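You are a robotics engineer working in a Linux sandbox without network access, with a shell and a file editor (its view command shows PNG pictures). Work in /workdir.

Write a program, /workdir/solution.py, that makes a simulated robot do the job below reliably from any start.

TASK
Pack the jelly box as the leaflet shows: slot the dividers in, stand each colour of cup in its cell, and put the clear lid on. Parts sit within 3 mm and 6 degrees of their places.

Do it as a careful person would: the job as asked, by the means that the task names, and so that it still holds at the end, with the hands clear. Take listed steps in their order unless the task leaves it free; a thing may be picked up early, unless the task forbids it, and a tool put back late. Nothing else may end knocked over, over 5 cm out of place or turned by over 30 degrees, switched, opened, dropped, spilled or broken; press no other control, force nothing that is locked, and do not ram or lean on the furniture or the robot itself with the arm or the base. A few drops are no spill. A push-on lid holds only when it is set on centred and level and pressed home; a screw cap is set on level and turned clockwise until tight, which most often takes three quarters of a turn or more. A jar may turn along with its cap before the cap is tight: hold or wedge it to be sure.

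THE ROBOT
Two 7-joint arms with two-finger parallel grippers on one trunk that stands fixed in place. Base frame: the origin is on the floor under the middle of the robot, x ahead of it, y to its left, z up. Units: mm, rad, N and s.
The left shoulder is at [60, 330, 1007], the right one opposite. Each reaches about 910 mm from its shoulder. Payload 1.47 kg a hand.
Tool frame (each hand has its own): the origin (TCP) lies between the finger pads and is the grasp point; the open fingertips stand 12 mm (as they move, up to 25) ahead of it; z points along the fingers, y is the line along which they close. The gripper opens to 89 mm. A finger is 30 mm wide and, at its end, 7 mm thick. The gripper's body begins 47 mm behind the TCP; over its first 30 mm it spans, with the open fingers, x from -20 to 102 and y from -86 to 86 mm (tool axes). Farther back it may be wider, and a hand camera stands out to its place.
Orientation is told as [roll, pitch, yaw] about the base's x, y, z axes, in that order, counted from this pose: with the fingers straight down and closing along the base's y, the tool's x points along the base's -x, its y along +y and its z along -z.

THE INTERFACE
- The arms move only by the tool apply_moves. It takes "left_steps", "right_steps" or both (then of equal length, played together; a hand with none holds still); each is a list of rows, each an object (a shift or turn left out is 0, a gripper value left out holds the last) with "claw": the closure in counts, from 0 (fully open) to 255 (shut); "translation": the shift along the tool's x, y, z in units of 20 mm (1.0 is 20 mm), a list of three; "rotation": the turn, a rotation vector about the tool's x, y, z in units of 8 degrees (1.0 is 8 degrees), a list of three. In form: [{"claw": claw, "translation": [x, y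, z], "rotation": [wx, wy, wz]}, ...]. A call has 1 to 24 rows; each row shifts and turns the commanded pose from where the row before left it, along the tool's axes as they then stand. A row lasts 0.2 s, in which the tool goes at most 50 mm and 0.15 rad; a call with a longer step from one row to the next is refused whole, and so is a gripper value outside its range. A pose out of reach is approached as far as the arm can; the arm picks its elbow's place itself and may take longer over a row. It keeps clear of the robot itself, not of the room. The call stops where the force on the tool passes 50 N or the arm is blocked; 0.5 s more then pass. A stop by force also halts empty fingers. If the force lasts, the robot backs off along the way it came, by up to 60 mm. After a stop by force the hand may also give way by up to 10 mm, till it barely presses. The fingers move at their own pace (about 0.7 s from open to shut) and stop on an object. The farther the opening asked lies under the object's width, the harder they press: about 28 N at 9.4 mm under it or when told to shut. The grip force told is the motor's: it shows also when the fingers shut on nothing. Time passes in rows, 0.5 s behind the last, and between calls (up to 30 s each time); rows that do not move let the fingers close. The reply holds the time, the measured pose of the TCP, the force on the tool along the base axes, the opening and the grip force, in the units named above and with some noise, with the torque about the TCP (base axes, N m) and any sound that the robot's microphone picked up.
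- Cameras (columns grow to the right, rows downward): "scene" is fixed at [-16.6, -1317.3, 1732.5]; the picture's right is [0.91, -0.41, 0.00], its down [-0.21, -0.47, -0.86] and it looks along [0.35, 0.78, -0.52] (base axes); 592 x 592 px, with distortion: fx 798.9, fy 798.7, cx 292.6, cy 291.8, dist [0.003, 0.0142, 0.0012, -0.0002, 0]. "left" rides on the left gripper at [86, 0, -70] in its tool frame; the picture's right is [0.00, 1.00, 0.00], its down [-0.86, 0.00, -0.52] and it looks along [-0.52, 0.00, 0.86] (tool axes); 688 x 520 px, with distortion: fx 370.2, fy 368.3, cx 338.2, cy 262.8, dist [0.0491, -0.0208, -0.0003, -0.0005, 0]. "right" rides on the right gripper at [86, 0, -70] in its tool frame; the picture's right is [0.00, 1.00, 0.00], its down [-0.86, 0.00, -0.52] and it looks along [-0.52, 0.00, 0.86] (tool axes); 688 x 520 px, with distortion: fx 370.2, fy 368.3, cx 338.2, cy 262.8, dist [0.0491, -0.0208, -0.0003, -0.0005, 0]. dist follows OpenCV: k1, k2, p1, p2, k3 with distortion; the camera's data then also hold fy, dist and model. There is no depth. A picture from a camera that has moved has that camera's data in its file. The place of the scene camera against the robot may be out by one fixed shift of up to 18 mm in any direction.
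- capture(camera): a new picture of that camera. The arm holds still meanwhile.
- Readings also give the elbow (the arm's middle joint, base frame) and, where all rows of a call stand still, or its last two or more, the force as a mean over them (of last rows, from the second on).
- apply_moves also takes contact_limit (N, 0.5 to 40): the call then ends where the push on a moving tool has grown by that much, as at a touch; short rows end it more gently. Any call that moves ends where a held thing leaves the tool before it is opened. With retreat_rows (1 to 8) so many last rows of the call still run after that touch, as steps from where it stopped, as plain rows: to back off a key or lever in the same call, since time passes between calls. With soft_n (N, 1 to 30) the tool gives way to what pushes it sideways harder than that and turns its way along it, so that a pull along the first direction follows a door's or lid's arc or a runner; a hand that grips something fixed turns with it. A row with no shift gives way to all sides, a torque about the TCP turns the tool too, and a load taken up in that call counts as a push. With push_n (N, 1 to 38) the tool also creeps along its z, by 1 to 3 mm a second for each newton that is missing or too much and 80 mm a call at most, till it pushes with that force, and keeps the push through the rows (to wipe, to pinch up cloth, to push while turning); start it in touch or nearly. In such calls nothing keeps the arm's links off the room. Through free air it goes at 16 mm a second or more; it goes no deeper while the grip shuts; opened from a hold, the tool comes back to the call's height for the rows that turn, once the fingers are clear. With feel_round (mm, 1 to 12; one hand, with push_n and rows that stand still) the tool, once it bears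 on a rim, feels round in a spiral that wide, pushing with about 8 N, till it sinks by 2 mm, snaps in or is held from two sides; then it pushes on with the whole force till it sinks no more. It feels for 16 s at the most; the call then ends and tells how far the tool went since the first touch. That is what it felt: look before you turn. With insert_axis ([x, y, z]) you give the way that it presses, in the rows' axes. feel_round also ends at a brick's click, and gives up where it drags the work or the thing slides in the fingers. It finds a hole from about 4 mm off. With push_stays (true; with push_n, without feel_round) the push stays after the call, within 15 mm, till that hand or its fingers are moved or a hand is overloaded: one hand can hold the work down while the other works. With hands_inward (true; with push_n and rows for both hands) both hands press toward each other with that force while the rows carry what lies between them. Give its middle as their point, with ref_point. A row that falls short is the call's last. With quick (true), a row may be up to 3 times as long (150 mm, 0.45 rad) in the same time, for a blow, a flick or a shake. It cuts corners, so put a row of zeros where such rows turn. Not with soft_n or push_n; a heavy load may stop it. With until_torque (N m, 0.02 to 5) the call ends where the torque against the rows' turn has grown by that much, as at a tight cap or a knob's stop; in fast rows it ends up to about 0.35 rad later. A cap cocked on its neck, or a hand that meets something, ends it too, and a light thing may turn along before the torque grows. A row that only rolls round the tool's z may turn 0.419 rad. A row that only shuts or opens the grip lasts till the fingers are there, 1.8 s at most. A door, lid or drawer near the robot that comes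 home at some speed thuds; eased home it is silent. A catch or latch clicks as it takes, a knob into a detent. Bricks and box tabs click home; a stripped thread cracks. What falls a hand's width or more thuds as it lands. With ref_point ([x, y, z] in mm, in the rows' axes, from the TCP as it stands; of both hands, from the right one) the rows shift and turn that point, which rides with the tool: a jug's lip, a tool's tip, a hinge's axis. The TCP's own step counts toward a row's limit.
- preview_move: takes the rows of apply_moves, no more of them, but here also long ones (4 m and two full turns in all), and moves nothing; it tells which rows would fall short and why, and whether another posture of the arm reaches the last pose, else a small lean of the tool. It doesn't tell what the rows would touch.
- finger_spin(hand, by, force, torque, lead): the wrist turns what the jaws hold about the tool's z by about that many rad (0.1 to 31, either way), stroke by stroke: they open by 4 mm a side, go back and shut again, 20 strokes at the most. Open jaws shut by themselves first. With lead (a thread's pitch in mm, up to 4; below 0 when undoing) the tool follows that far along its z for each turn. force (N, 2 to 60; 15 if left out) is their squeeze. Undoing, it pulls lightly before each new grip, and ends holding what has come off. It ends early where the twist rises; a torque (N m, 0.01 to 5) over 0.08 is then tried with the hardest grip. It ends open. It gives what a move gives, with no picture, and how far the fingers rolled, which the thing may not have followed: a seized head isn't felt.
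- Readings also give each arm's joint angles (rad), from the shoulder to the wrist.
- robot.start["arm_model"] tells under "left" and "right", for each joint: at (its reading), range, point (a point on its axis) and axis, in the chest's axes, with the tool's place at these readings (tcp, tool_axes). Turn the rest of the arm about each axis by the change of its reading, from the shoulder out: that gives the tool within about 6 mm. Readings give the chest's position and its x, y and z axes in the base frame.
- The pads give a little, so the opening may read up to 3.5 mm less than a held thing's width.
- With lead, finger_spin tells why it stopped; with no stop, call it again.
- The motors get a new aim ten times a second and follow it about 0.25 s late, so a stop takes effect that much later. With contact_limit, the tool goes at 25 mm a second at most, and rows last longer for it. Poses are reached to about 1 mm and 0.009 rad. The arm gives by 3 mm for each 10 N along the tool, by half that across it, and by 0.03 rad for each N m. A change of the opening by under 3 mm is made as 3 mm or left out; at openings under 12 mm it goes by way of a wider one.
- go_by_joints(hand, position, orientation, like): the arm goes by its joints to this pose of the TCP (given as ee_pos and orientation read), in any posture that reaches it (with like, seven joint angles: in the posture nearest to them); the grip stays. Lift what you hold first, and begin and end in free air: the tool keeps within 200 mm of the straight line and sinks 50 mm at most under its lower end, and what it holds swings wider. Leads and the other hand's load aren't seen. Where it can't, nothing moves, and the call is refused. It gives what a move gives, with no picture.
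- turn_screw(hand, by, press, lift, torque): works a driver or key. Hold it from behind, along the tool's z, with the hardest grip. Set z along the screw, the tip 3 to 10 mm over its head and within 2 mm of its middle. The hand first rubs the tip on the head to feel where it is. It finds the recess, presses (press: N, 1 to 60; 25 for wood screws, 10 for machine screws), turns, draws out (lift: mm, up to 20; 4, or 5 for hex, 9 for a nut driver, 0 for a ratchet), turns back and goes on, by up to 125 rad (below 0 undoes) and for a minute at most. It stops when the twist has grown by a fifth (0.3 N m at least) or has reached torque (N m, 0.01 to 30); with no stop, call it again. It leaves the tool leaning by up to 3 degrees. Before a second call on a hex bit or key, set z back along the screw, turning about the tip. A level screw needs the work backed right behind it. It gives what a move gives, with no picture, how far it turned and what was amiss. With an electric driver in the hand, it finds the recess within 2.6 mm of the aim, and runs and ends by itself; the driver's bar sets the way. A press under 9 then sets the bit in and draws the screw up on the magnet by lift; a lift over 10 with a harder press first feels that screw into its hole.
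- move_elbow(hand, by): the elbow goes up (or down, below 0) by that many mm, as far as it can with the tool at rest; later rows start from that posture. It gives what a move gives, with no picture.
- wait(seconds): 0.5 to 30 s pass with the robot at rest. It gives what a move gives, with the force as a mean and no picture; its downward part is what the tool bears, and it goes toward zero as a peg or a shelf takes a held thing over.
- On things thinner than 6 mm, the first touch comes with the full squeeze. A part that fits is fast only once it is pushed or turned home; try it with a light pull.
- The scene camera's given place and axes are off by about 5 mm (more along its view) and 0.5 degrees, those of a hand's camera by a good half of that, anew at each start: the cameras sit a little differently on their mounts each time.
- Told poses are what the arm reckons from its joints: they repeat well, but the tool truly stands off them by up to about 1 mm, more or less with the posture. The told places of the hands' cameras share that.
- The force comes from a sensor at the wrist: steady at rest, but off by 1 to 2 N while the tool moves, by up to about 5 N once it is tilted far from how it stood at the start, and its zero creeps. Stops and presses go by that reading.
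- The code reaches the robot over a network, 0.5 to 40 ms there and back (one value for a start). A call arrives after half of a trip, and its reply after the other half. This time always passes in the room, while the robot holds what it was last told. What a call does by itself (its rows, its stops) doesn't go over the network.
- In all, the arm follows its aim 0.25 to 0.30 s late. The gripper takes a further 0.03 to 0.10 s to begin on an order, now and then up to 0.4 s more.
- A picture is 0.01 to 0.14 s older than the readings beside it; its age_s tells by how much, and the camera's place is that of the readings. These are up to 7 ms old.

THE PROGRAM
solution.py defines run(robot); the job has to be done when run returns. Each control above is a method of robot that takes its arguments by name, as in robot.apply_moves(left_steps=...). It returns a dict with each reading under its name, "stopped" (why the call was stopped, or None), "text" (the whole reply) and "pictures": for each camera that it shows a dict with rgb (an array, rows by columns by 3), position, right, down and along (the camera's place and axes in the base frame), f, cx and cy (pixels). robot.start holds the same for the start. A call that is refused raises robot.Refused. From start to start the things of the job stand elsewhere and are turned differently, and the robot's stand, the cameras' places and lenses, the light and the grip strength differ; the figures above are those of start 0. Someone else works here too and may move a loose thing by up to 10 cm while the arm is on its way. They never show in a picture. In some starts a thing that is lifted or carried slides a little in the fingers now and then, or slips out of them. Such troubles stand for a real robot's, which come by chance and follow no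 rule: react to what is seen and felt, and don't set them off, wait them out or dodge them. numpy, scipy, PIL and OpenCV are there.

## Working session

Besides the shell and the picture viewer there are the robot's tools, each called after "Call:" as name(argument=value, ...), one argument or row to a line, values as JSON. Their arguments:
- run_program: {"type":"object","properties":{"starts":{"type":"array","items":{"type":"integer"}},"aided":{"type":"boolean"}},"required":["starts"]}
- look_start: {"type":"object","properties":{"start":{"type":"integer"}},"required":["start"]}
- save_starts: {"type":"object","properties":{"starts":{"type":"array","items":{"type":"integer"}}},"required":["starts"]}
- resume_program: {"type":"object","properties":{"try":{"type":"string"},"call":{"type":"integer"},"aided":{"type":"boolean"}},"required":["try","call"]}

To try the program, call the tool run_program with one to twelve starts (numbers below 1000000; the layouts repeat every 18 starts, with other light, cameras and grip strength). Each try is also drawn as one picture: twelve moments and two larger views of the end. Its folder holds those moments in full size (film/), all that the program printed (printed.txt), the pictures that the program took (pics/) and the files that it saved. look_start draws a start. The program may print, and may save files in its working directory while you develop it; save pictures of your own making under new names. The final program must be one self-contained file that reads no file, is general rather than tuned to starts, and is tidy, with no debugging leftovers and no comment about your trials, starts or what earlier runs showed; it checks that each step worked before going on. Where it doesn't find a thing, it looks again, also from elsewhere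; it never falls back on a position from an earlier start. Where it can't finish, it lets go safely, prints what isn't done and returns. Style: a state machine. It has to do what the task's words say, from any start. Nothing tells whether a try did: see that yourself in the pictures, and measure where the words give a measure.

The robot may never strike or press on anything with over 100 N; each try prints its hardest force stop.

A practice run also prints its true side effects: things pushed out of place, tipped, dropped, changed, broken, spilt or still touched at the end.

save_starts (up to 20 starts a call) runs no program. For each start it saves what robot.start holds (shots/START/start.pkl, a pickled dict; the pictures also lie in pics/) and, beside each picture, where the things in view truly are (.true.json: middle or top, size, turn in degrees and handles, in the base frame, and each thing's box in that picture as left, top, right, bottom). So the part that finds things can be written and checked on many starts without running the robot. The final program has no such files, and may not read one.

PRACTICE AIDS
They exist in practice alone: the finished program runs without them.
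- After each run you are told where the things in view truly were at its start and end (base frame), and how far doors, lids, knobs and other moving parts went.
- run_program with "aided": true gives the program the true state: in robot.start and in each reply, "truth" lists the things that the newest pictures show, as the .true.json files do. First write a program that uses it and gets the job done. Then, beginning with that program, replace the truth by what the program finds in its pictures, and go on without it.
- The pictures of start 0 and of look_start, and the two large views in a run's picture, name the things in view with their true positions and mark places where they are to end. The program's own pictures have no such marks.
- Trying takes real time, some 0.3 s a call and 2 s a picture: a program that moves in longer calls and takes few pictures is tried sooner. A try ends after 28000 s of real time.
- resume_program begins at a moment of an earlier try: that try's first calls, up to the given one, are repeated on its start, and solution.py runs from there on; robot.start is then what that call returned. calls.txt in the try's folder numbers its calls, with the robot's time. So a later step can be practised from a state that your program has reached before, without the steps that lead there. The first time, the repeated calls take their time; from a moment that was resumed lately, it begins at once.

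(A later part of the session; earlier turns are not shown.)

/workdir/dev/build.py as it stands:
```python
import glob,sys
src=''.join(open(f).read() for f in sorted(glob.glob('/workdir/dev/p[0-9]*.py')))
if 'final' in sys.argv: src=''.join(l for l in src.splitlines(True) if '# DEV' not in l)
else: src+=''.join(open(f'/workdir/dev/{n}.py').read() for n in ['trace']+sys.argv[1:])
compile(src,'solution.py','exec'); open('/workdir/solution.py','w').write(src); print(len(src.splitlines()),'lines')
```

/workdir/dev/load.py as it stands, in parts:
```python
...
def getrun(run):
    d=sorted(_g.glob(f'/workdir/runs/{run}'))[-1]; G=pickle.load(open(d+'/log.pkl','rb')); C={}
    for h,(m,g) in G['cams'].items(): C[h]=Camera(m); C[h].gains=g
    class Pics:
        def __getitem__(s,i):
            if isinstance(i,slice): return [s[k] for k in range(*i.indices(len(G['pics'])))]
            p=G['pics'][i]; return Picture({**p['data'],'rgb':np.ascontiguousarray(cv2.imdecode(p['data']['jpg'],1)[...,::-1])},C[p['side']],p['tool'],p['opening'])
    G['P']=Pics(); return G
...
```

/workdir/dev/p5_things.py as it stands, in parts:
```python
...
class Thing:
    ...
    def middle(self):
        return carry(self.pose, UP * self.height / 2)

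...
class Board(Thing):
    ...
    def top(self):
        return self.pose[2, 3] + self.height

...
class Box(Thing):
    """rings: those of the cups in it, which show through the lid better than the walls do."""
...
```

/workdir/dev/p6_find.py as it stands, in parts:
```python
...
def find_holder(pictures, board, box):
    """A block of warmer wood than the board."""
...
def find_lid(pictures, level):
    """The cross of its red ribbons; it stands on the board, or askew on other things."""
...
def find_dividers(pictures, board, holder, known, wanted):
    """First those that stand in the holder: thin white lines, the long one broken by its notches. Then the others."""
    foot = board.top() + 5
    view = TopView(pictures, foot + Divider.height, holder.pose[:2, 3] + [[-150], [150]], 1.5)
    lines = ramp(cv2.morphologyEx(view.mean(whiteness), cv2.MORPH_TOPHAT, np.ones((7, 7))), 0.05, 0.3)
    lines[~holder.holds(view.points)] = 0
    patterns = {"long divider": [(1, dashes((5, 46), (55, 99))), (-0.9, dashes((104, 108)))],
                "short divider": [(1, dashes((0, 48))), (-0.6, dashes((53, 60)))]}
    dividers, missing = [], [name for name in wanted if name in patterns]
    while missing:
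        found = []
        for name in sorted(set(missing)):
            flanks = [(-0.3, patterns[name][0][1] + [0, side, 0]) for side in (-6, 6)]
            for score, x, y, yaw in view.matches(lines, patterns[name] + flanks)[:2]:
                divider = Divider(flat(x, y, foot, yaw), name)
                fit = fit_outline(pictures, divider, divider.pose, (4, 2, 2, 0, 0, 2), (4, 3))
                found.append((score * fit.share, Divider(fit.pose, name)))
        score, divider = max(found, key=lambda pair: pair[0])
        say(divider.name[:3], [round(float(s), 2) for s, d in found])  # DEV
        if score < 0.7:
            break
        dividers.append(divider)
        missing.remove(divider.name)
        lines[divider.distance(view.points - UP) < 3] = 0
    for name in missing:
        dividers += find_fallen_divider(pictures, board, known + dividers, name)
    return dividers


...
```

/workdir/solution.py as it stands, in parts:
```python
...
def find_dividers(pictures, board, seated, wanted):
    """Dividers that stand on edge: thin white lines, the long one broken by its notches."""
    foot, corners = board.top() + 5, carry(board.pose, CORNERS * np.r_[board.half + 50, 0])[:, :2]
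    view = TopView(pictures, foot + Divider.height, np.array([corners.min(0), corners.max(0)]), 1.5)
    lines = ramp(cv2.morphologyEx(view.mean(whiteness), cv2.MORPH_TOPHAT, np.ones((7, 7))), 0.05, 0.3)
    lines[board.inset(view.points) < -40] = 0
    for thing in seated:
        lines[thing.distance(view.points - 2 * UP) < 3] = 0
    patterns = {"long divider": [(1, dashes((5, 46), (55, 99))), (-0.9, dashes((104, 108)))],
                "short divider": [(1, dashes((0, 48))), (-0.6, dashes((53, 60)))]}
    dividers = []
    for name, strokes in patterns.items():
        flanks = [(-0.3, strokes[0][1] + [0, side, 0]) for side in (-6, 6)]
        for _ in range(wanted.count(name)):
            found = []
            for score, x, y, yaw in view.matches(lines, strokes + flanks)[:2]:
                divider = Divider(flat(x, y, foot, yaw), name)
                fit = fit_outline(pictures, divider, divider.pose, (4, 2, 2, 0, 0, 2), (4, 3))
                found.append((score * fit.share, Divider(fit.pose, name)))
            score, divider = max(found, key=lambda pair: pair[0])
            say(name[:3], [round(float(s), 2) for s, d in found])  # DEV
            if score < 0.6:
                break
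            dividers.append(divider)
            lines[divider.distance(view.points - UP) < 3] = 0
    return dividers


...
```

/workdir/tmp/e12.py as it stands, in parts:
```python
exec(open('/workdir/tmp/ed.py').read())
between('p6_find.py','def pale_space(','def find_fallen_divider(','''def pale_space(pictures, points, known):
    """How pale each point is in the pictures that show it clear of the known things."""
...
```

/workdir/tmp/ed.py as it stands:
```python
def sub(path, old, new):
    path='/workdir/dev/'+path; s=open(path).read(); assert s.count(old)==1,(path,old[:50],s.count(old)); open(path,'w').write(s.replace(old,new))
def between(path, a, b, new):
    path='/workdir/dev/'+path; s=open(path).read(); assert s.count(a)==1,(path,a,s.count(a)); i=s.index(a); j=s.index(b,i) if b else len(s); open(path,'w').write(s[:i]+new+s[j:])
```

```bash
cd /workdir && sed -n 200,430p dev/p9_job.py; cat dev/trace.py dev/drop.py dev/load.py dev/brief.py
```

```text
        if self.carries > 26:
            return self.give_up
        pool = strays or [thing for thing in self.loose() if any(places[index][0] == thing.name for index in wanted)]
        if not pool:
            raise Setback("not found: " + ", ".join(places[index][0] for index in wanted))
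        if strays:
            wanted.sort(key=lambda index: np.linalg.norm(self.goal_of(index)[:3, 3] - strays[0].pose[:3, 3]))
        elif step == STEPS[1]:
            wanted.sort(key=lambda index: -self.goal_of(index)[0, 3])
        for room.leeway in (0, 4, 8, 12):
            if self.plan(pool, wanted):
                return self.inspect
        room.leeway = 0
        raise Setback("no way to get hold of: " + ", ".join(thing.name for thing in pool))

    def plan(self, pool, wanted):
        """Plans to carry one of the things into the box if that can be done, else to a place from which it can."""
        room, places = self.room, self.room.box.places()
        for self.place in wanted:
            moves = [plan_move(room, self.arms, thing, [(0, self.goal_of(self.place))])
                     for thing in pool if thing.name == places[self.place][0]]
            if any(moves):
                self.move = min(filter(None, moves), key=lambda move: move.cost)
                return True
        self.place = None
        for stage in range(2):
            for thing in pool:
                self.move = plan_move(room, self.arms, thing, resting_places(room, self.arms, thing, stage))
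                if self.move:
                    return True
        return False

    def measure(self, thing, pictures):
        """Corrects a thing's pose from close pictures, all of which must show it there."""
        fit = thing.refit(pictures, self.room.covers(thing))
        trace('fit', self, thing, fit)  # DEV
        if fit.share < 0.3 or np.any(fit.hits < 0.27 * fit.seen):
            raise Setback(f"the {thing.name} is not where it was")
        thing.pose = fit.pose

    def inspect(self):
        """Measures the thing from near by and plans again with what that shows."""
        thing = self.move.thing
        self.take_over(self.move.arm)
        self.arm.set_opening(self.move.grip.wide)
        self.views = self.look_twice(thing, yaw_of(thing.pose) if not isinstance(thing, Cup) or thing.tilt() > 0.3
                                     else tool_yaw(self.arm.pose) + np.pi / 2)
        self.measure(thing, self.views)
        if self.place is not None and self.is_seated(thing, self.place, 5.0) and self.confirm(thing, self.views):
            return self.choose
        self.move = plan_move(self.room, [self.arm], thing, self.goals())
        return self.grasp if self.move else self.choose

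    def grasp(self):
        arm, thing, grip = self.arm, self.move.thing, self.move.grip
        _, _, pose, above = best_pose(self.room, arm, thing, [(0, thing.pose)], grip.pose, grip.wide)
        travel(self.room, arm, above)
        self.measure(thing, self.views + [arm.look()])
        pose = min(tool_poses(thing, thing.pose, grip.pose), key=lambda option: gap_between(option, pose)[1])
        for height in (36, 20, 0):
            if not arm.glide(shifted(pose, UP * height), 4 if height else 3, contact_limit=4):
                break
        miss, arm.grip = (inverse(arm.pose) @ pose)[:3, 3], grip
        if np.linalg.norm(miss) < 2.5:
            arm.set_opening(grip.tight)
            if arm.squeeze < 7 and grip.tight:
                arm.set_opening(grip.tight - 3)
        say('grip', thing.name, arm.side, 'cost', round(grip.cost), round(self.move.cost), miss, arm.opening, arm.squeeze, arm.stopped or '')  # DEV
        if not arm.holds():
            arm.set_opening(grip.wide)
            arm.rise(HOVER)
            raise Setback(f"the fingers missed the {thing.name}")
        arm.load, arm.load_pose = thing, frame(miss * [1, 0, 1]) @ inverse(grip.pose)
        self.origin, self.nudge, self.tries = pose @ inverse(grip.pose), np.zeros(3), 0
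        arm.rise(20, 4)
        arm.rise(HOVER - 20)
        return self.carry

    def check_box(self, picture):
        """Corrects the box's pose from a picture. Tells whether it was still there."""
        fit = self.room.box.refit([picture], self.room.covers(self.room.box))
        trace('fit', self, self.room.box, fit)  # DEV
        if fit.share > 0.35:
            self.put_box(fit.pose)
        return fit.share > 0.35

    def measure_box(self, pictures):
        if not any([self.check_box(picture) for picture in pictures]):
            raise Setback("the box is not where it was")

    def hold_over(self, height):
        """Holds the load over its goal, looks at both and aims anew. Tells whether the box is still there."""
        arm, thing = self.arm, self.move.thing
        across, self.hand_side = self.target[:3, 1], -self.hand_side
        arm.glide(shifted(self.target, UP * height + thing.aside * (self.hand_side * across + np.cross(across, UP) / 2)), 8)
        picture = arm.look()
        fit = arm.carried().refit_held(picture)
        trace('held', self, thing, fit)  # DEV
        if fit.share > 0.3:
            arm.load_pose = inverse(arm.pose) @ fit.pose
        if self.place is not None and not self.check_box(picture):
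            return False
        options = [pose for _, goal in self.goals() for pose in tool_poses(thing, goal, inverse(arm.load_pose))]
        self.target = shifted(min(options, key=lambda pose: np.dot(gap_between(pose, self.target), (1, 100))), self.nudge)
        if self.room.hand_room(arm, self.target[None], self.move.grip.loose, (thing,))[0] < -1:
            raise Setback(f"the {thing.name} can't be set down as it is held")
        return True

    def carry(self):
        arm, thing = self.arm, self.move.thing
        cost, _, self.target, above = best_pose(
            self.room, arm, thing, self.goals(), inverse(arm.load_pose), self.move.grip.loose, (thing,))
        if np.isinf(cost):
            raise Setback(f"the {thing.name} can't be set down as it is held")
        travel(self.room, arm, above)
        return self.align if self.hold_over(HOVER) else self.search_box

    def align(self):
        """Looks from just over the goal till the aim stays the same."""
        for _ in range(4):
            aim = self.target
            if not self.hold_over(MOUTH):
                return self.search_box
            if np.hypot(*(self.target - aim)[:2, 3]) < 1.2 and gap_between(self.target, aim)[1] < 0.02:
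                break
        return self.set_down

    def search_box(self):
        box = self.room.box
        self.arm.rise(HOVER - MOUTH)
        pictures = [self.look_at(box.middle(), spot=(30, side * 60, 270)) for side in (-1, 1)]
        fit = find_box(pictures, box.pose[2, 3], box.pose[:2, 3] + [[-260], [260]], self.arm.carried().covers())
        self.tries += 3
        if fit.share < 0.35 or self.tries > 9:
            raise Setback("the box is not where it was")
        self.put_box(fit.pose)
        return self.carry

    def set_down(self):
        """Lowers the load till it bears. If it catches on the way, the torque tells where, and so which way to shift it."""
        arm, thing, borne = self.arm, self.move.thing, None
        free = arm.weigh()
        for height, force in thing.legs:
            if borne is None:
                borne = arm.lower(shifted(self.target, UP * height), force, free)
                if height > 0: say('leg', height, (arm.pose[:2, 3] - self.target[:2, 3]))  # DEV
        short = arm.pose[2, 3] - self.target[2, 3]
        say('down', round(short, 1), (arm.pose[:2, 3] - self.target[:2, 3]), borne)  # DEV
        if short < thing.shortfall:
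            return self.let_go
        foot = arm.carried().pose[:3, 3] - arm.pose[:3, 3]
        spot = np.cross(UP, borne[3:] - np.cross(foot, borne[:3]))
        self.nudge, self.tries = self.nudge + thing.dodge * spot / np.linalg.norm(spot), self.tries + 1
        say('caught at', spot / borne[2], 'nudge', self.nudge)  # DEV
        arm.rise(MOUTH - short, 5)
        if self.tries > 9:
            raise Setback(f"the {thing.name} doesn't go in")
        return self.align

    def let_go(self):
        arm = self.arm
        arm.load.pose, arm.load = self.target @ arm.load_pose, None
        arm.set_opening(self.move.grip.loose)
        arm.rise(20, 5)
        arm.rise(HOVER - 20)
        return self.choose if self.place is None else self.verify

    def confirm(self, thing, pictures):
        """Measures the box and the thing in the same pictures, and notes the thing as seated if it is."""
        self.measure_box(pictures)
        self.measure(thing, pictures)
        if self.is_seated(thing, self.place, 2.0):
            self.seated[self.place] = thing
        return self.place in self.seated

    def verify(self):
        """Looks whether the thing sits in its place. If not, it stays loose and is taken again."""
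        self.confirm(self.move.thing, self.look_twice(self.move.thing, yaw_of(self.goal_of(self.place))))
        return self.choose

    def check_contents(self):
        """Before the lid goes on, all the cups must still sit right."""
        box = self.room.box
        pictures = self.look_twice(box, yaw_of(box.pose), 180)
        self.measure_box(pictures)
        for index in STEPS[2] + STEPS[3]:
            cup = self.seated.pop(index)
            self.measure(cup, pictures)
            if self.is_seated(cup, index, 2.4):
                self.seated[index] = cup
        self.contents_checked = len(self.seated) == STEPS[-1][0]
        box.rings = [Ring(carry(inverse(box.pose) @ cup.pose, UP * cup.height))
                     for cup in self.seated.values() if isinstance(cup, Cup) and self.contents_checked]
        return self.choose

    # ---- states: trouble and the end

    def recover(self):
        """Puts a load back where it came from; with empty hands, looks at the whole table afresh."""
        arm, self.contents_checked = self.arm, False
        if arm.load is not None and not arm.holds():
            self.room.things.remove(arm.load)
            arm.load = None
            arm.rise(max(self.room.floor + 120 - arm.pose[2, 3], 0))
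        if arm.load is None:
            return self.survey
        self.move.goals, self.place, self.nudge, self.tries = [(0, self.origin)], None, np.zeros(3), 0
        return self.carry

    def give_up(self):
        try:
            if self.arm.load is not None:
                self.arm.load = None
                self.arm.glide(shifted(self.arm.pose, -UP * 300), 3, contact_limit=3)
                self.arm.set_opening(self.move.grip.loose)
                self.arm.rise(HOVER)
            for arm in self.arms:
                self.park(arm)
        except (Setback, self.robot.Refused) as setback:
            print("setback:", setback)
        print("Not done:", ", ".join(name for index, (name, _) in enumerate(Box.places()) if index not in self.seated))

    def finish(self):
        for arm in self.arms:
            self.park(arm)
        print("The box is packed and the lid is on.")


def run(robot):
    Job(robot).run()


import pickle, time, traceback
np.set_printoptions(precision=1, suppress=True, linewidth=200)
LOG = dict(pics=[], lines=[], truth=None, events=[], t=0)
def say(*a):
    LOG['lines'].append(f"{LOG['t']:.0f} " + ' '.join(f'{x:.2f}' if isinstance(x, (float, np.floating)) else str(x) for x in a))
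def true_of(thing, pose):
    n = thing.name.replace(' cup', ' jelly cup').replace('box', 'box base')
    c = [t for t in LOG['truth'] or [] if n in t['name']]
    if not c: return ''
    m = carry(pose, UP * {'lid': 39, 'box': 15}.get(thing.name, thing.height / 2))
    t = min(c, key=lambda t: np.linalg.norm(m - t['centre']))
    tilt = np.degrees(np.arccos(np.clip(pose[2, 2], -1, 1)))
    return f"err{m - t['centre']} tilt {tilt:.0f}/{t['tilt']}" + ('' if 'cup' in n else f" yaw{wrap(np.degrees(yaw_of(pose)) - t['yaw'], 180):.1f}")
def trace(kind, who, *a):
    if kind == 'read':
        LOG['t'] = who.reply.get('t', 0); LOG.setdefault('reads', []).append((LOG['t'], who.side, LOG.get('state'), who.asked, who.opening, who.squeeze, who.load and who.load.name, who.pose, who.wrench, who.stopped))
        if who.load is not None and (who.squeeze < 5 or not who.holds()): say('DIP', who.load.name, who.opening, who.squeeze)
    if kind == 'look':
        LOG['truth'] = a[0].get('truth'); d = dict(a[0]['pictures'][who.side]); rgb = d.pop('rgb')
        d['jpg'] = cv2.imencode('.jpg', np.asarray(rgb)[..., 2::-1], [cv2.IMWRITE_JPEG_QUALITY, 96, cv2.IMWRITE_JPEG_SAMPLING_FACTOR, cv2.IMWRITE_JPEG_SAMPLING_FACTOR_444])[1]
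        LOG['pics'].append(dict(side=who.side, data=d, tool=who.pose, opening=who.opening, truth=LOG['truth'], state=LOG.get('state'), mount=who.camera.mount, joints=who.joints))
    if kind == 'state':
        LOG['state'] = a[0].__name__; LOG['job'] = who; say('==', LOG['state'], f"p{len(LOG['pics'])} cpu{time.process_time():.0f}")
    if kind == 'world':
        say('world', ' '.join(f"{t.name[:3]}{true_of(t, t.pose)[3:].split(' tilt')[0] or t.middle()}" for t in who.room.things))
        LOG['events'].append(dict(kind='world', n=len(LOG['pics']), heights=who.room.clutter.heights.astype(np.float32), box=who.room.box.pose, board=who.room.board.pose, things=[(t.name, t.pose) for t in who.room.things]))
    if kind in ('fit', 'held'):
        thing, fit = a; d = inverse(thing.pose) @ fit.pose
        say(kind, thing.name, f"p{len(LOG['pics']) - 1}", fit.hits, fit.seen, 'moved', carry(d, UP * thing.height / 2) - UP * thing.height / 2, np.degrees(turn_vector(d[:3, :3])), true_of(thing, fit.pose))
        LOG['events'].append(dict(kind=kind, n=len(LOG['pics']), k=len(fit.seen), name=thing.name, before=thing.pose, after=fit.pose, box=who.room.box.pose, things=[(t.name, t.pose) for t in who.room.things if t is not thing]))
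_run = run
def run(robot):
    try: _run(robot)
    except Exception: print(traceback.format_exc()[-900:]); say(traceback.format_exc())
    finally:
        job = LOG.pop('job'); LOG['cams'] = {a.side: (a.camera.mount, a.camera.gains) for a in job.arms}; LOG['complaints'] = job.complaints
        LOG['start'] = {k: v for k, v in robot.start.items() if k != 'pictures'}
        open('log.txt', 'w').write('\n'.join(LOG['lines'])); pickle.dump(LOG, open('log.pkl', 'wb'))


_carry, _rng = Job.carry, None
def _drop(self):
    global _rng
    arm, thing = self.arm, self.move.thing
    if _rng is None:
        _rng = np.random.default_rng(int(abs(self.robot.start['left_ee_pos'][0] * 10 + self.room.box.pose[0, 3] * 100))); self.dropping = False; self.dropped = 0
    self.dropping = self.dropping or _rng.random() < 0.45 or len(self.seated) == 3
    if not self.dropping or not isinstance(thing, Divider):
        return _carry(self)
    _, _, self.target, above = best_pose(self.room, arm, thing, self.goals(), inverse(arm.load_pose), self.move.grip.loose, (thing,))
    stops = np.array([arm.joints] + route(self.room, arm, above)); f = _rng.choice([0, 0.1, 0.25, 0.45, 0.7, 0.9])
    at = lambda f: np.array([np.interp(f * (len(stops) - 1), np.arange(len(stops)), stops[:, k]) for k in range(7)])
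    if f: arm.swing(at(f))
    goal = arm.linkage.forward(at(min(f + 0.25, 1)))[0][0]; way = (goal[:3, 3] - arm.pose[:3, 3]) @ arm.pose[:3, :3]
    arm.load = None; say('drop', thing.name, f, arm.pose[:3, 3])
    arm._rows([{"translation": (way / 60).clip(-1.4, 1.4).tolist(), "claw": 232} for k in range(3)])
    arm.set_opening(22); self.room.things.remove(thing); self.seated[self.place] = Divider(frame((0, 0, -900)), thing.name); self.fake = getattr(self, 'fake', []) + [self.place]
    if len(self.seated) < 4: return self.choose
    for k in self.fake: self.seated.pop(k)
    self.recognise = lambda: None
    return self.survey
_drop.__name__ = 'carry'; Job.carry = _drop
import glob as _g
for _f in sorted(_g.glob('/workdir/dev/p[0-9]*.py'))+['/workdir/dev/exp_util.py','/workdir/dev/trace.py']: exec(compile(open(_f).read(),_f,'exec'))
def meanpose(M): return frame(np.mean([m[:3,3] for m in M],0),Rotation.from_matrix([m[:3,:3] for m in M]).mean().as_matrix())
def draw(p,sets,scale=1.5,crop=None,gamma=0.75):
    im=(255*(p.rgb[...,::-1]/255.)**gamma).astype(np.uint8); o=np.zeros(2)
    if crop: im=im[crop[1]:crop[3],crop[0]:crop[2]];o=np.array(crop[:2])
    im=cv2.resize(im,None,fx=scale,fy=scale,interpolation=cv2.INTER_CUBIC)
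    for P,c in sets:
        P=np.asarray(P); uv=p.project(P) if P.shape[-1]==3 else P
        for u in (uv-o+.5)*scale-.5:
            if abs(u).max()<1e4: cv2.circle(im,(int(round(u[0])),int(round(u[1]))),1 if scale>=1.5 else 0,c,-1)
    return im
def sheet(tiles,cols,name='/workdir/tmp/m.png'):
    h=max(t.shape[0] for t in tiles);w=max(t.shape[1] for t in tiles);W=np.zeros((h*((len(tiles)+cols-1)//cols),w*cols,3),np.uint8)
    for k,t in enumerate(tiles): W[k//cols*h:k//cols*h+t.shape[0],k%cols*w:k%cols*w+t.shape[1]]=t
    cv2.imwrite(name,W)
NOMINAL=frame((86,0,-70),np.array([[0,1,0],[-0.856,0,-0.517],[-0.517,0,0.856]]).T)
NOMINAL[:3,:3]=Rotation.from_matrix(NOMINAL[:3,:3]).as_matrix()
def loadrun(run):
    L=pickle.load(open(f'/workdir/runs/{run}/log.pkl','rb'))
    M={h:meanpose([inverse(l['told'])@Picture.told_pose(l['pic']) for l in L if l['hand']==h]) for h in set(l['hand'] for l in L)-{'scene'}}
    C={h:Camera(M[h]) for h in M}
    for l in L:
        if l['hand']!='scene': l['P']=Picture(l['pic'],C[l['hand']],l['told'],l['opening'])
    return L
def truth_of(s):
    import json
    seen={}
    for c in ('scene','left','right'):
        for t in json.load(open(f'/workdir/shots/{s%18}/pics/000_{c}.true.json'))['things']: seen[(t['name'],tuple(t['centre']))]=t
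    return list(seen.values())
VERBOSE=True

def getrun(run):
    d=sorted(_g.glob(f'/workdir/runs/{run}'))[-1]; G=pickle.load(open(d+'/log.pkl','rb')); C={}
    for h,(m,g) in G['cams'].items(): C[h]=Camera(m); C[h].gains=g
    class Pics:
        def __getitem__(s,i):
            if isinstance(i,slice): return [s[k] for k in range(*i.indices(len(G['pics'])))]
            p=G['pics'][i]; return Picture({**p['data'],'rgb':np.ascontiguousarray(cv2.imdecode(p['data']['jpg'],1)[...,::-1])},C[p['side']],p['tool'],p['opening'])
    G['P']=Pics(); return G
def make(name,pose):
    return Cup(pose,name.split()[0]) if 'cup' in name else Divider(pose,name) if 'divider' in name else {'lid':Lid,'box':Box}[name](pose)
def oldsets():
    for s,d in pickle.load(open('/workdir/tmp/sets.pkl','rb')).items():
        C={}
        for h,(m,g) in d['cams'].items(): C[h]=Camera(m); C[h].gains=g
        yield s,[Picture(p,C[h],t,o) for p,h,t,o in d['pics']],Board(d['board']),Box(d['box'])
def truepose(G,i,thing):
    n=thing.name.replace(' cup',' jelly cup'); c=[t for t in G['pics'][i]['truth'] if n in t['name']]
    return min(c,key=lambda t:np.linalg.norm(thing.middle()-t['centre'])) if c else None
def marks(p,thing,pose=None):
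    o=[px for _,_,px,_ in outline_in(p,thing,thing.pose if pose is None else pose,(),1)]
    return np.vstack(o) if o else np.zeros((0,2))
class FakeRobot:
    def __init__(s,G):
        s.start=dict(G['start']); s.start['pictures']={h:[p['data'] for p in G['pics'] if p['side']==h][0] for h in('left','right')}
def room_of(G,k=-1):
    """The room as it was known at the k-th world event."""
    w=[e for e in G['events'] if e['kind']=='world'][k]; R=FakeRobot(G); arms=[Arm(R,'right'),Arm(R,'left')]
    for a in arms: a.camera.mount,a.camera.gains=G['cams'][a.side]; a.joints=a.linkage.solve(a.parking)[0][0]; a.pose=a.parking
    room=Room(arms,w['box'][2,3]-9); room.box=Box(w['box']); room.board=Board(w['board']); room.things=[make(*t) for t in w['things']]
    P=G['P'][w['n']-24:w['n']] if k not in(0,) and w['n']>40 else G['P'][0:24]
    room.holder=find_holder(P,room.board,room.box)
    room.map_clutter(agreed_points([DepthMap(a,b) for a,b in zip(P[::2],P[1::2])]))
    return room,arms,P
"""One line per carry from a run's log."""
import sys,glob,re
for d in sorted(sum((glob.glob(f'/workdir/runs/{a}*') for a in sys.argv[1:]),[])):
    try: L=open(d+'/log.txt').read().split('\n')
    except FileNotFoundError: continue
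    print('#',d.split('/')[-1],L[-1][:60]); row=''
    def flush():
        global row
        if row: print(row)
        row=''
    for l in L:
        w=l.split()
        if len(w)<2: continue
        nums=lambda s:[float(x) for x in re.findall(r'-?\d+\.?\d*',s)]
        if w[1]=='grip':
            flush(); m=re.match(r'(\d+) grip (.*) (right|left) cost (\d+) (\d+) \[(.*)\] (\S+) (\S+)(.*)',l); row=f"{m[1]} {m[2][:3]}{m[2].split()[-1][0]} {m[3][0]} c{m[4]}/{m[5]}"+(f" miss{nums(m[6])}" if max(map(abs,nums(m[6])))>1.5 else '')+f" o{float(m[7]):.0f}"
        elif w[1]=='held':
            m=re.search(r'\[(\d+)\] \[(\d+)\] moved \[(.*?)\] \[(.*?)\] ?(err\[(.*?)\])?',l); a,b=nums(m[3]),nums(m[4])
            if int(m[1])<=0.3*max(int(m[2]),20): row+=' held?'
            elif max(map(abs,a))>1.8 or max(map(abs,b))>2.5: row+=f" slid{a}{max(b,key=abs)}"
            if m[6] and max(map(abs,nums(m[6])))>2.2: row+=f" HERR{nums(m[6])}"
        elif w[1]=='down': row+=f" d{float(w[2]):.0f}"
        elif w[1]=='seat' and state=='verify': v=nums(l[l.index('['):]); row+=f" seat{v[:3]}"+(f"{v[3:]}" if max(v[3:])>1.5 else '')
        elif w[1]=='DIP': row+=f" DIP({w[-2]},{w[-1]})"
        elif w[1]=='fit':
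            m=re.search(r'err\[(.*?)\]',l)
            if m and max(map(abs,nums(m[1])))>2.5: row+=f" ERR({state[:3]} {w[2][:3]} {re.search(r' p[0-9]+',l)[0]} {nums(m[1])})"
        elif w[1]=='==':
            state=w[2]
            if state in('search_box','check_contents','give_up'): row+=' '+state.upper()
        elif w[1]=='SETBACK' or 'Traceback' in l: flush(); print('  !!',state,l[:150])
        elif w[1]=='world':
            bad=[(n,nums(e)) for n,e in re.findall(r'(\w+)\[(.*?)\]',l) if max(map(abs,nums(e)))>5]; flush(); print(w[0],'world',l.count('['),bad)
    flush()
```

```bash
cd /workdir && cat tmp/tf.py; echo ----; cat tmp/f1.py; echo ----; cat tmp/f2.py; echo ----; cat tmp/f3.py; ls runs | tail -30; df -h /workdir | tail -1
```

```text
exec(open('/workdir/dev/load.py').read())
import sys,time
out=[]
def say(*a): out.append(' '.join(map(str,a)))
def check(things,s):
    T=[t for t in truth_of(s) if any(k in t['name'] for k in ('cup','divider','lid')) and 'holder' not in t['name']]; LOG['truth']=T
    print(' '.join(out).replace("'","")); out.clear()
    print('  =>',s,len(things),'of',len(T),'worst',sorted([(round(float(min(np.linalg.norm(carry(x.pose,UP*{'lid':39}.get(x.name,x.height/2))-t['centre']) for t in T if x.name.replace(' cup',' jelly cup') in t['name'])),1),x.name,round(np.degrees(x.tilt()))) for x in things])[-2:],round(time.process_time()))
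def finders(P,board,box,s):
    check(find_dividers(P,board,box,['long divider']+['short divider']*3)+find_cups(P,board,box,[])+find_lid(P,box.pose[2,3]),s)
G=getrun('007_start0'); e=[e for e in G['events'] if e['kind']=='world'][0]
finders(G['P'][0:24],Board(e['board']),Box(e['box']),0)
for s,P,board,box in oldsets(): finders(P,board,box,s)
----
exec(open('/workdir/dev/load.py').read())
import time,sys
T=[]
for r in (19,22,24,26,28,31,33,35):
    G=getrun(f'012_start{r}'); n=len(G['pics']); P=G['P'][n-24:n]; w=[e for e in G['events'] if e['kind']=='world'][-1]
    tr={}
    for i in range(n-24,n):
        for t in G['pics'][i]['truth']:
            if 'divider' in t['name'] and 'holder' not in t['name']: tr[tuple(t['centre'])]=t
    board,box=Board(w['board']),Box(w['box']); t=time.time(); known=find_lid(P,board.top()); wanted=['long divider']+['short divider']*3
    D=find_dividers(P,board,find_holder(P,board,box),known,wanted); row=[]
    for d in D:
        b=min([t for t in tr.values() if t["name"]==d.name] or list(tr.values()),key=lambda t:np.linalg.norm(d.middle()-t['centre']))
        row.append(f"{d.name[0]}{(d.middle()-b['centre']).round()} {np.degrees(d.tilt()):.0f}/{b['tilt']}"+(' %.2f %.2f'%d.score if d.fallen else ''))
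    print(r,f"{time.time()-t:.0f}s",' | '.join(row))
    C=np.array(list(tr)); c=(C.min(0)+C.max(0))/2
    p=max(P,key=lambda p:p.shows(p.project(C)).sum()-np.linalg.norm(p.project(c[None])[0]-[344,150])/400)
    u=p.project(c[None])[0].astype(int); x0,y0=np.clip(u[0]-240,0,208),np.clip(u[1]-130,0,260)
    T.append(draw(p,[(marks(p,d),col) for d,col in zip(D,[(0,0,255),(255,0,0),(0,128,0),(255,0,255)])],1,(x0,y0,x0+480,y0+260)))
sheet(T,3)
----
exec(open('/workdir/dev/load.py').read())
# reference poses of all dividers in the drop runs: fits started from the truth
R={}
for r in (19,22,24,26,28,31,33,35):
    G=getrun(f'012_start{r}'); n=len(G['pics']); P=G['P'][n-24:n]; w=[e for e in G['events'] if e['kind']=='world'][-1]
    import re
    txt=open('/workdir/tmp/end012.txt').read().split(f'start {r}:')[1].split('\n')[0]
    tr=[]
    for i in range(n-24,n):
        for t in G['pics'][i]['truth']:
            if 'divider' in t['name'] and 'holder' not in t['name']: tr.append(t)
    ds=[]
    for m in re.finditer(r'(l|s) (\S+) (\S+) (\S+) (\S+);',txt):
        c=np.array(m.groups()[1:4],float); t=min(tr,key=lambda t:np.linalg.norm(c-t['centre'])); name={'l':'long','s':'short'}[m[1]]+' divider'; tilt=np.radians(t['tilt']); best=None
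        for az in np.radians(np.arange(0,360,10)) if t['tilt']>0 else [0]:
            yaw=np.radians(float(m[5])); zx=np.array([np.sin(tilt)*np.cos(az),np.sin(tilt)*np.sin(az),np.cos(tilt)]); h=np.array([np.cos(yaw),np.sin(yaw),0])
            if abs(zx@h)>0.5*abs(zx[2])+0.02: continue
            x=h-UP*(zx@h)/(zx[2] if abs(zx[2])>1e-3 else 1e9); x/=np.linalg.norm(x); x-=zx*(x@zx); x/=np.linalg.norm(x)
            for pitch in (np.radians(np.arange(-12,13,3)) if abs(t['tilt']-90)<25 else [0]):
                d=Divider(frame(c,np.c_[x,np.cross(zx,x),zx]@turn([0,0,pitch]))@frame(-UP*15),name); d.fallen=True
                s=best_shift(P[::2],d,d.pose,np.zeros((1,3)),2)[1]
                if best is None or s>best[0]: best=(s,d)
        ds.append(best[1]); print(r,name[0],t['tilt'],round(best[0],2),end=' | ')
    print(); R[r]=[(d.name,d.pose) for d in ds]
pickle.dump(R,open('/workdir/tmp/drops.pkl','wb'))
----
exec(open('/workdir/dev/load.py').read())
R=pickle.load(open('/workdir/tmp/drops.pkl','rb'))
pale=lambda c:(c.min(-1)+12)/(c.max(-1)+12)
for r,L in R.items():
    G=getrun(f'012_start{r}'); n=len(G['pics']); P=G['P'][n-24:n]; w=[e for e in G['events'] if e['kind']=='world'][-1]; row=[]
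    for name,pose in L:
        d=Divider(pose,name)
        if d.tilt()>0.5: continue
        C=[]
        for p in P:
            e=carry(inverse(pose),p.eye[:3,3])
            if abs(e[1])<0.3*np.linalg.norm(e): continue
            q=carry(pose,[[x,1.5*np.sign(e[1]),20] for x in np.linspace(-40,40,10)]); u=p.project(q); C.append(p.colours(u[p.shows(u)]))
        C=np.vstack(C); row.append(f"{np.percentile(pale(C),[20,50,80]).round(2).tolist()} v{np.median(C[:,1]):.0f}")
    q=carry(w['board'],grid(140,20,[9])*[2.5,1,1]); C=np.vstack([p.colours(u[p.shows(u)]) for p in P for u in [p.project(q)]]); C=C[(likeness(C,'brown')>0.5)&(pale(C)>0.62)]
    print(r,'board',np.percentile(pale(C),[20,50,80]).round(2).tolist(),np.median(C[:,1]).round(),*row)
002_start3
003_start0
004_start0
005_start0
006_start12
006_start14
006_start16
006_start2
006_start3
006_start7
007_start0
008_start0
008_start2
009_start0
010_start0
010_start2
011_start12
011_start14
011_start3
011_start5
011_start7
011_start9
012_start19
012_start22
012_start24
012_start26
012_start28
012_start31
012_start33
012_start35
/dev/vda        252G  4.5G   77G   6% /
```

```bash
cd /workdir && cat > tmp/tf.py <<'EOF'
exec(open('/workdir/dev/load.py').read())
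import sys,time,os
out=[]
def say(*a): out.append(' '.join(map(str,a)))
for d in sorted(sum((_g.glob(f'/workdir/runs/{a}*') for a in sys.argv[1:]),[])):
    r=os.path.basename(d); s=int(r.split('start')[1]); G=getrun(r); w=[e for e in G['events'] if e['kind']=='world'][0]; P=G['P'][0:24]
    board,box=Board(w['board']),Box(w['box']); t=time.time(); holder=find_holder(P,board,box)
    D=find_dividers(P,board,holder,find_lid(P,board.top()),['long divider']+['short divider']*3)
    T=[t for p in G['pics'][:24] for t in p['truth'] or [] if 'divider' in t['name'] and 'holder' not in t['name']]
    print(r,f'{time.time()-t:.0f}s',' '.join(out),[round(float(min(np.linalg.norm(x.middle()-t['centre']) for t in T if t['name']==x.name)),1) for x in D]); out.clear()
EOF
python3 tmp/tf.py 010 011 012
```

```text
010_start0 8s sho [0.94, 0.66, 0.95, 0.98] sho [0.94, 0.51, 0.95, 0.86] lon [0.94, 0.51, 0.86, 0.87] sho [0.87, 0.03] [1.0, 0.6, 0.3, 0.6]
010_start2 5s lon [0.89, 0.61, 0.82, 0.82] sho [0.82, 0.82] sho [0.89, 0.71] sho [0.71, 0.04] [1.5, 0.9, 1.0, 1.2]
011_start12 6s sho [0.97, 0.74, 0.99, 0.99] sho [0.97, 0.5, 0.98, 0.95] lon [0.97, 0.5, 0.95, 0.78] sho [0.95, 0.63] [0.9, 1.4, 1.3, 1.0]
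011_start14 8s sho [0.81, 0.63, 0.82, 0.81] sho [0.81, 0.42, 0.9, 0.85] sho [0.81, 0.42, 0.85, 0.7] lon [0.81, 0.42] [1.4, 1.7, 1.5, 2.2]
011_start3 7s lon [0.95, 0.63, 0.93, 0.93] sho [0.93, 0.89] sho [1.0, 0.93] sho [0.93, 0.37] [1.4, 0.8, 1.3, 0.9]
011_start5 6s sho [0.89, 0.66, 0.85, 0.95] lon [0.89, 0.45, 0.85, 0.83] sho [0.85, 0.83] sho [0.83, 0.08] [1.3, 1.2, 1.0, 1.6]
011_start7 7s sho [0.98, 0.74, 1.0, 1.0] sho [0.98, 0.51, 1.0, 0.93] lon [0.98, 0.51, 0.93, 0.8] sho [0.93, 0.05] [0.9, 1.1, 1.1, 0.9]
011_start9 8s sho [0.98, 0.53, 1.0, 0.98] sho [0.98, 0.53, 0.98, 0.93] lon [0.98, 0.53, 0.93, 0.76] sho [0.93, 0.12] [1.6, 1.6, 1.8, 1.6]
012_start19 7s sho [0.78, 0.6, 0.84, 0.94] sho [0.78, 0.6, 0.84, 1.0] sho [0.78, 0.41, 0.84, 0.71] lon [0.78, 0.41] [0.6, 1.1, 1.1, 0.9]
012_start22 6s sho [0.83, 0.57, 0.87, 0.87] sho [0.83, 0.45, 0.83, 0.8] lon [0.83, 0.45, 0.8, 0.73] sho [0.8, 0.03] [0.7, 0.5, 0.7, 0.9]
012_start24 7s sho [0.96, 0.68, 1.0, 1.0] sho [0.96, 0.68, 1.0, 1.0] sho [0.96, 0.68, 1.0, 0.64] lon [0.96, 0.68] [0.8, 0.8, 0.8, 0.6]
012_start26 7s sho [0.81, 0.69, 0.99, 0.93] sho [0.81, 0.53, 0.93, 0.9] sho [0.81, 0.53, 0.9, 0.6] lon [0.81, 0.53] [1.0, 0.3, 1.0, 1.2]
012_start28 8s sho [0.97, 0.75, 1.0, 1.0] sho [0.97, 0.55, 1.0, 0.91] lon [0.97, 0.55, 0.91, 0.9] sho [0.91, 0.35] [0.7, 0.9, 1.0, 1.1]
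012_start31 8s sho [0.78, 0.55, 0.83, 0.83] sho [0.78, 0.43, 0.83, 0.87] sho [0.78, 0.43, 0.83, 0.62] lon [0.78, 0.43] [0.9, 2.0, 1.9, 1.3]
012_start33 6s sho [0.98, 0.64, 0.99, 0.98] sho [0.98, 0.64, 0.98, 0.81] lon [0.98, 0.64, 0.81, 0.85] sho [0.85, 0.14] [1.1, 1.0, 1.1, 0.8]
012_start35 7s sho [0.81, 0.68, 0.99, 0.99] sho [0.81, 0.44, 0.95, 0.93] sho [0.81, 0.44, 0.93, 0.74] lon [0.81, 0.44] [1.2, 1.4, 0.9, 1.0]
```

```bash
cd /workdir && python3 - <<'EOF'
exec(open('/workdir/tmp/ed.py').read())
sub('p6_find.py','if score < 0.7:','if score < 0.6:')
sub('p9_job.py','self.carries > 26','self.carries > 40')
EOF
python3 dev/build.py
```

```text
1956 lines
```

Call:
run_program(
  starts=[1,4,6,7,8,14],
  aided=true,
)

```text
start 1: the program ran to its end; ended at 1230 s after 1036 calls; force stops 0; side effects: none; picture: runs/013_start1/film.png
truly, at the start (base frame, mm): blue gift box base middle [509.0, 1.0, 784.0], turned -167.0 degrees; long divider middle [443.0, -233.0, 789.0], turned -90.0 degrees; short divider middle [479.0, -173.0, 789.0], turned -90.0 degrees; short divider middle [479.0, -293.0, 789.0], turned -90.0 degrees; short divider middle [515.0, -233.0, 789.0], turned -90.0 degrees; red jelly cup middle [406.0, 172.0, 792.0], turned 65.0 degrees; orange jelly cup middle [506.0, 127.0, 792.0], turned -104.0 degrees; green jelly cup middle [544.0, 187.0, 792.0], turned 96.0 degrees; purple jelly cup middle [416.0, 269.0, 792.0], turned -138.0 degrees; red jelly cup middle [660.0, 197.0, 792.0], turned -62.0 degrees; orange jelly cup middle [635.0, 275.0, 792.0], turned 79.0 degrees; green jelly cup middle [477.0, 228.0, 792.0], turned -96.0 degrees; purple jelly cup middle [451.0, 394.0, 792.0], turned -82.0 degrees; clear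 lid middle [622.0, -233.0, 808.0], turned -90.0 degrees; divider holder middle [479.0, -233.0, 777.0], turned -90.0 degrees; brown work board middle [549.0, 22.0, 764.0], turned -90.0 degrees
truly, at the end (base frame, mm): blue gift box base middle [512.0, -7.0, 784.0], turned -166.0 degrees; long divider middle [513.0, -7.0, 788.0], turned 14.0 degrees; short divider middle [561.0, 5.0, 788.0], turned -76.0 degrees; short divider middle [464.0, -19.0, 788.0], turned -76.0 degrees; short divider middle [512.0, -7.0, 788.0], turned -76.0 degrees; red jelly cup middle [581.0, 35.0, 796.0], turned -11.0 degrees; orange jelly cup middle [531.0, 24.0, 796.0], turned 165.0 degrees; green jelly cup middle [481.0, 12.0, 796.0], turned 5.0 degrees; purple jelly cup middle [592.0, -13.0, 796.0], turned -5.0 degrees; red jelly cup middle [445.0, -50.0, 796.0], turned -93.0 degrees; orange jelly cup middle [494.0, -38.0, 796.0], turned 32.0 degrees; green jelly cup middle [543.0, -27.0, 796.0], turned -142.0 degrees; purple jelly cup middle [433.0, -1.0, 796.0], turned -53.0 degrees; clear lid middle [512.0, -7.0, 812.0], turned 14.0 degrees
truly, parts that move: upper blank right front tab turns from 90 (shut) to 0 (open) degrees: -0 at the start, -0 to -0 on the way, -0 at the end
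setback: the fingers missed the red cup
The box is packed and the lid is on.

start 4: the program ran to its end; ended at 870 s after 658 calls; force stops 0; side effects: none; picture: runs/013_start4/film.png
truly, at the start (base frame, mm): blue gift box base middle [676.0, 61.0, 784.0], turned -168.0 degrees; long divider middle [543.0, -183.0, 789.0], turned -89.0 degrees; short divider middle [578.0, -123.0, 789.0], turned -89.0 degrees; short divider middle [580.0, -243.0, 789.0], turned -89.0 degrees; short divider middle [615.0, -182.0, 789.0], turned -89.0 degrees; red jelly cup middle [631.0, 484.0, 777.0], turned 1.0 degrees; orange jelly cup middle [635.0, 314.0, 792.0], turned 158.0 degrees; green jelly cup middle [558.0, 489.0, 777.0], turned -84.0 degrees; purple jelly cup middle [507.0, 391.0, 792.0], turned -94.0 degrees; red jelly cup middle [515.0, 101.0, 792.0], turned 35.0 degrees; orange jelly cup middle [767.0, 401.0, 792.0], turned -17.0 degrees; green jelly cup middle [502.0, 175.0, 792.0], turned 81.0 degrees; purple jelly cup middle [725.0, 272.0, 792.0], turned 107.0 degrees; clear lid middle [722.0, -181.0, 808.0], turned -89.0 degrees; divider holder middle [579.0, -183.0, 777.0], turned -89.0 degrees; brown work board middle [645.0, 73.0, 764.0], turned -89.0 degrees
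truly, at the end (base frame, mm): blue gift box base middle [677.0, 61.0, 784.0], turned -168.0 degrees; long divider middle [677.0, 61.0, 788.0], turned 12.0 degrees; short divider middle [727.0, 71.0, 788.0], turned -78.0 degrees; short divider middle [628.0, 51.0, 788.0], turned 101.0 degrees; short divider middle [677.0, 61.0, 788.0], turned -78.0 degrees; red jelly cup middle [605.0, 18.0, 796.0], turned -59.0 degrees; orange jelly cup middle [697.0, 90.0, 796.0], turned 65.0 degrees; green jelly cup middle [558.0, 489.0, 777.0], turned -84.0 degrees; purple jelly cup middle [598.0, 70.0, 796.0], turned -68.0 degrees; red jelly cup middle [746.0, 100.0, 796.0], turned 73.0 degrees; orange jelly cup middle [767.0, 401.0, 792.0], turned -17.0 degrees; green jelly cup middle [647.0, 80.0, 796.0], turned -13.0 degrees; purple jelly cup middle [725.0, 272.0, 792.0], turned 107.0 degrees; clear lid middle [722.0, -181.0, 808.0], turned -89.0 degrees
setback: the red cup can't be set down as it is held
setback: the red cup can't be set down as it is held
setback: the red cup can't be set down as it is held
setback: the red cup can't be set down as it is held
Not done: red cup, orange cup, green cup, purple cup, lid

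start 6: the program ran to its end; ended at 1300 s after 1016 calls; force stops 0; side effects: none; picture: runs/013_start6/film.png
truly, at the start (base frame, mm): blue gift box base middle [612.0, 120.0, 784.0], turned 92.0 degrees; long divider middle [449.0, -145.0, 789.0], turned -90.0 degrees; short divider middle [485.0, -85.0, 789.0], turned -90.0 degrees; short divider middle [485.0, -205.0, 789.0], turned -90.0 degrees; short divider middle [521.0, -145.0, 789.0], turned -90.0 degrees; red jelly cup middle [518.0, 420.0, 792.0], turned -3.0 degrees; orange jelly cup middle [429.0, 286.0, 792.0], turned 98.0 degrees; green jelly cup middle [607.0, 521.0, 777.0], turned -174.0 degrees; purple jelly cup middle [505.0, 350.0, 792.0], turned 104.0 degrees; red jelly cup middle [472.0, 32.0, 792.0], turned 168.0 degrees; orange jelly cup middle [457.0, 516.0, 777.0], turned -150.0 degrees; green jelly cup middle [430.0, 137.0, 792.0], turned 108.0 degrees; purple jelly cup middle [589.0, 275.0, 792.0], turned 36.0 degrees; clear lid middle [628.0, -145.0, 808.0], turned -90.0 degrees; divider holder middle [485.0, -145.0, 777.0], turned -90.0 degrees; brown work board middle [555.0, 110.0, 764.0], turned -90.0 degrees
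truly, at the end (base frame, mm): blue gift box base middle [614.0, 119.0, 784.0], turned 92.0 degrees; long divider middle [614.0, 118.0, 788.0], turned -88.0 degrees; short divider middle [612.0, 169.0, 788.0], turned -178.0 degrees; short divider middle [613.0, 119.0, 788.0], turned 2.0 degrees; short divider middle [616.0, 68.0, 788.0], turned 2.0 degrees; red jelly cup middle [642.0, 44.0, 796.0], turned -1.0 degrees; orange jelly cup middle [587.0, 142.0, 796.0], turned 12.0 degrees; green jelly cup middle [637.0, 145.0, 796.0], turned -129.0 degrees; purple jelly cup middle [636.0, 194.0, 796.0], turned 121.0 degrees; red jelly cup middle [586.0, 193.0, 796.0], turned -99.0 degrees; orange jelly cup middle [639.0, 94.0, 796.0], turned -145.0 degrees; green jelly cup middle [589.0, 93.0, 796.0], turned -160.0 degrees; purple jelly cup middle [591.0, 42.0, 796.0], turned 38.0 degrees; clear lid middle [614.0, 119.0, 812.0], turned -88.0 degrees
setback: the orange cup is not where it was
setback: the orange cup is not where it was
The box is packed and the lid is on.

start 7: the program ran to its end; ended at 1165 s after 845 calls; force stops 0; side effects: none; picture: runs/013_start7/film.png
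truly, at the start (base frame, mm): blue gift box base middle [625.0, -40.0, 784.0], turned -90.0 degrees; long divider middle [499.0, -295.0, 789.0], turned -90.0 degrees; short divider middle [535.0, -235.0, 789.0], turned -90.0 degrees; short divider middle [535.0, -355.0, 789.0], turned -90.0 degrees; short divider middle [571.0, -295.0, 789.0], turned -90.0 degrees; red jelly cup middle [524.0, 34.0, 792.0], turned -34.0 degrees; orange jelly cup middle [427.0, 144.0, 777.0], turned -64.0 degrees; green jelly cup middle [708.0, 315.0, 792.0], turned 150.0 degrees; purple jelly cup middle [521.0, 299.0, 792.0], turned -131.0 degrees; red jelly cup middle [491.0, -50.0, 792.0], turned 59.0 degrees; orange jelly cup middle [711.0, 242.0, 792.0], turned -103.0 degrees; green jelly cup middle [536.0, 136.0, 792.0], turned -12.0 degrees; purple jelly cup middle [792.0, 151.0, 777.0], turned 61.0 degrees; clear lid middle [678.0, -295.0, 808.0], turned -90.0 degrees; divider holder middle [535.0, -295.0, 777.0], turned -90.0 degrees; brown work board middle [605.0, -40.0, 764.0], turned -90.0 degrees
truly, at the end (base frame, mm): blue gift box base middle [627.0, -40.0, 784.0], turned -90.0 degrees; long divider middle [627.0, -40.0, 788.0], turned -90.0 degrees; short divider middle [626.0, -40.0, 788.0], turned 0.0 degrees; short divider middle [627.0, 10.0, 788.0], turned 0.0 degrees; short divider middle [626.0, -90.0, 788.0], turned 0.0 degrees; red jelly cup middle [651.0, -116.0, 796.0], turned -49.0 degrees; orange jelly cup middle [652.0, -65.0, 796.0], turned -101.0 degrees; green jelly cup middle [653.0, -15.0, 796.0], turned 135.0 degrees; purple jelly cup middle [601.0, -116.0, 796.0], turned 139.0 degrees; red jelly cup middle [602.0, 35.0, 796.0], turned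 148.0 degrees; orange jelly cup middle [601.0, -14.0, 796.0], turned -29.0 degrees; green jelly cup middle [602.0, -66.0, 796.0], turned 78.0 degrees; purple jelly cup middle [652.0, 35.0, 796.0], turned 146.0 degrees; clear lid middle [627.0, -40.0, 812.0], turned -90.0 degrees; divider holder middle [534.0, -295.0, 777.0], turned -89.0 degrees
The box is packed and the lid is on.

start 8: the program ran to its end; ended at 995 s after 804 calls; force stops 0; side effects: none; picture: runs/013_start8/film.png
truly, at the start (base frame, mm): blue gift box base middle [575.0, 60.0, 784.0], turned -90.0 degrees; long divider middle [449.0, -195.0, 789.0], turned -90.0 degrees; short divider middle [485.0, -135.0, 789.0], turned -90.0 degrees; short divider middle [485.0, -255.0, 789.0], turned -90.0 degrees; short divider middle [521.0, -195.0, 789.0], turned -90.0 degrees; red jelly cup middle [550.0, 378.0, 792.0], turned -73.0 degrees; orange jelly cup middle [457.0, -46.0, 792.0], turned 167.0 degrees; green jelly cup middle [414.0, 282.0, 792.0], turned -109.0 degrees; purple jelly cup middle [433.0, 355.0, 792.0], turned 156.0 degrees; red jelly cup middle [596.0, 218.0, 792.0], turned 74.0 degrees; orange jelly cup middle [648.0, 394.0, 792.0], turned -97.0 degrees; green jelly cup middle [505.0, 264.0, 792.0], turned 73.0 degrees; purple jelly cup middle [460.0, 92.0, 792.0], turned 41.0 degrees; clear lid middle [628.0, -195.0, 808.0], turned -90.0 degrees; divider holder middle [485.0, -195.0, 777.0], turned -90.0 degrees; brown work board middle [555.0, 60.0, 764.0], turned -90.0 degrees
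truly, at the end (base frame, mm): blue gift box base middle [575.0, 59.0, 784.0], turned -90.0 degrees; long divider middle [575.0, 59.0, 788.0], turned -90.0 degrees; short divider middle [574.0, 8.0, 788.0], turned 0.0 degrees; short divider middle [575.0, 59.0, 788.0], turned 0.0 degrees; short divider middle [576.0, 109.0, 788.0], turned 0.0 degrees; red jelly cup middle [600.0, -17.0, 796.0], turned -73.0 degrees; orange jelly cup middle [551.0, 84.0, 796.0], turned -102.0 degrees; green jelly cup middle [601.0, 84.0, 796.0], turned -155.0 degrees; purple jelly cup middle [551.0, -16.0, 796.0], turned 156.0 degrees; red jelly cup middle [550.0, 135.0, 796.0], turned 15.0 degrees; orange jelly cup middle [601.0, 33.0, 796.0], turned -112.0 degrees; green jelly cup middle [550.0, 33.0, 796.0], turned -12.0 degrees; purple jelly cup middle [601.0, 134.0, 796.0], turned -92.0 degrees; clear lid middle [575.0, 58.0, 812.0], turned -90.0 degrees
setback: the purple cup is not where it was
The box is packed and the lid is on.

start 14: the program ran to its end; ended at 1056 s after 816 calls; force stops 0; side effects: none; picture: runs/013_start14/film.png
truly, at the start (base frame, mm): blue gift box base middle [682.0, 110.0, 784.0], turned 16.0 degrees; long divider middle [599.0, -145.0, 789.0], turned -90.0 degrees; short divider middle [635.0, -85.0, 789.0], turned -90.0 degrees; short divider middle [635.0, -205.0, 789.0], turned -90.0 degrees; short divider middle [671.0, -145.0, 789.0], turned -90.0 degrees; red jelly cup middle [633.0, 240.0, 792.0], turned 72.0 degrees; orange jelly cup middle [579.0, 394.0, 792.0], turned -111.0 degrees; green jelly cup middle [521.0, 277.0, 777.0], turned -64.0 degrees; purple jelly cup middle [726.0, 262.0, 792.0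], turned 169.0 degrees; red jelly cup middle [610.0, 479.0, 792.0], turned 90.0 degrees; orange jelly cup middle [748.0, 369.0, 792.0], turned 65.0 degrees; green jelly cup middle [649.0, 309.0, 792.0], turned 168.0 degrees; purple jelly cup middle [826.0, 423.0, 792.0], turned -126.0 degrees; clear lid middle [778.0, -145.0, 808.0], turned -90.0 degrees; divider holder middle [635.0, -145.0, 777.0], turned -90.0 degrees; brown work board middle [705.0, 110.0, 764.0], turned -90.0 degrees
truly, at the end (base frame, mm): blue gift box base middle [682.0, 112.0, 784.0], turned 16.0 degrees; long divider middle [682.0, 112.0, 788.0], turned 16.0 degrees; short divider middle [730.0, 125.0, 788.0], turned -74.0 degrees; short divider middle [682.0, 112.0, 788.0], turned -75.0 degrees; short divider middle [634.0, 99.0, 788.0], turned -75.0 degrees; red jelly cup middle [746.0, 156.0, 796.0], turned 117.0 degrees; orange jelly cup middle [700.0, 144.0, 796.0], turned 174.0 degrees; green jelly cup middle [713.0, 95.0, 796.0], turned 138.0 degrees; purple jelly cup middle [603.0, 115.0, 796.0], turned 124.0 degrees; red jelly cup middle [616.0, 67.0, 796.0], turned 91.0 degrees; orange jelly cup middle [664.0, 81.0, 796.0], turned 111.0 degrees; green jelly cup middle [651.0, 129.0, 796.0], turned 168.0 degrees; purple jelly cup middle [762.0, 108.0, 796.0], turned -170.0 degrees; clear lid middle [681.0, 112.0, 812.0], turned 16.0 degrees
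The box is packed and the lid is on.
```

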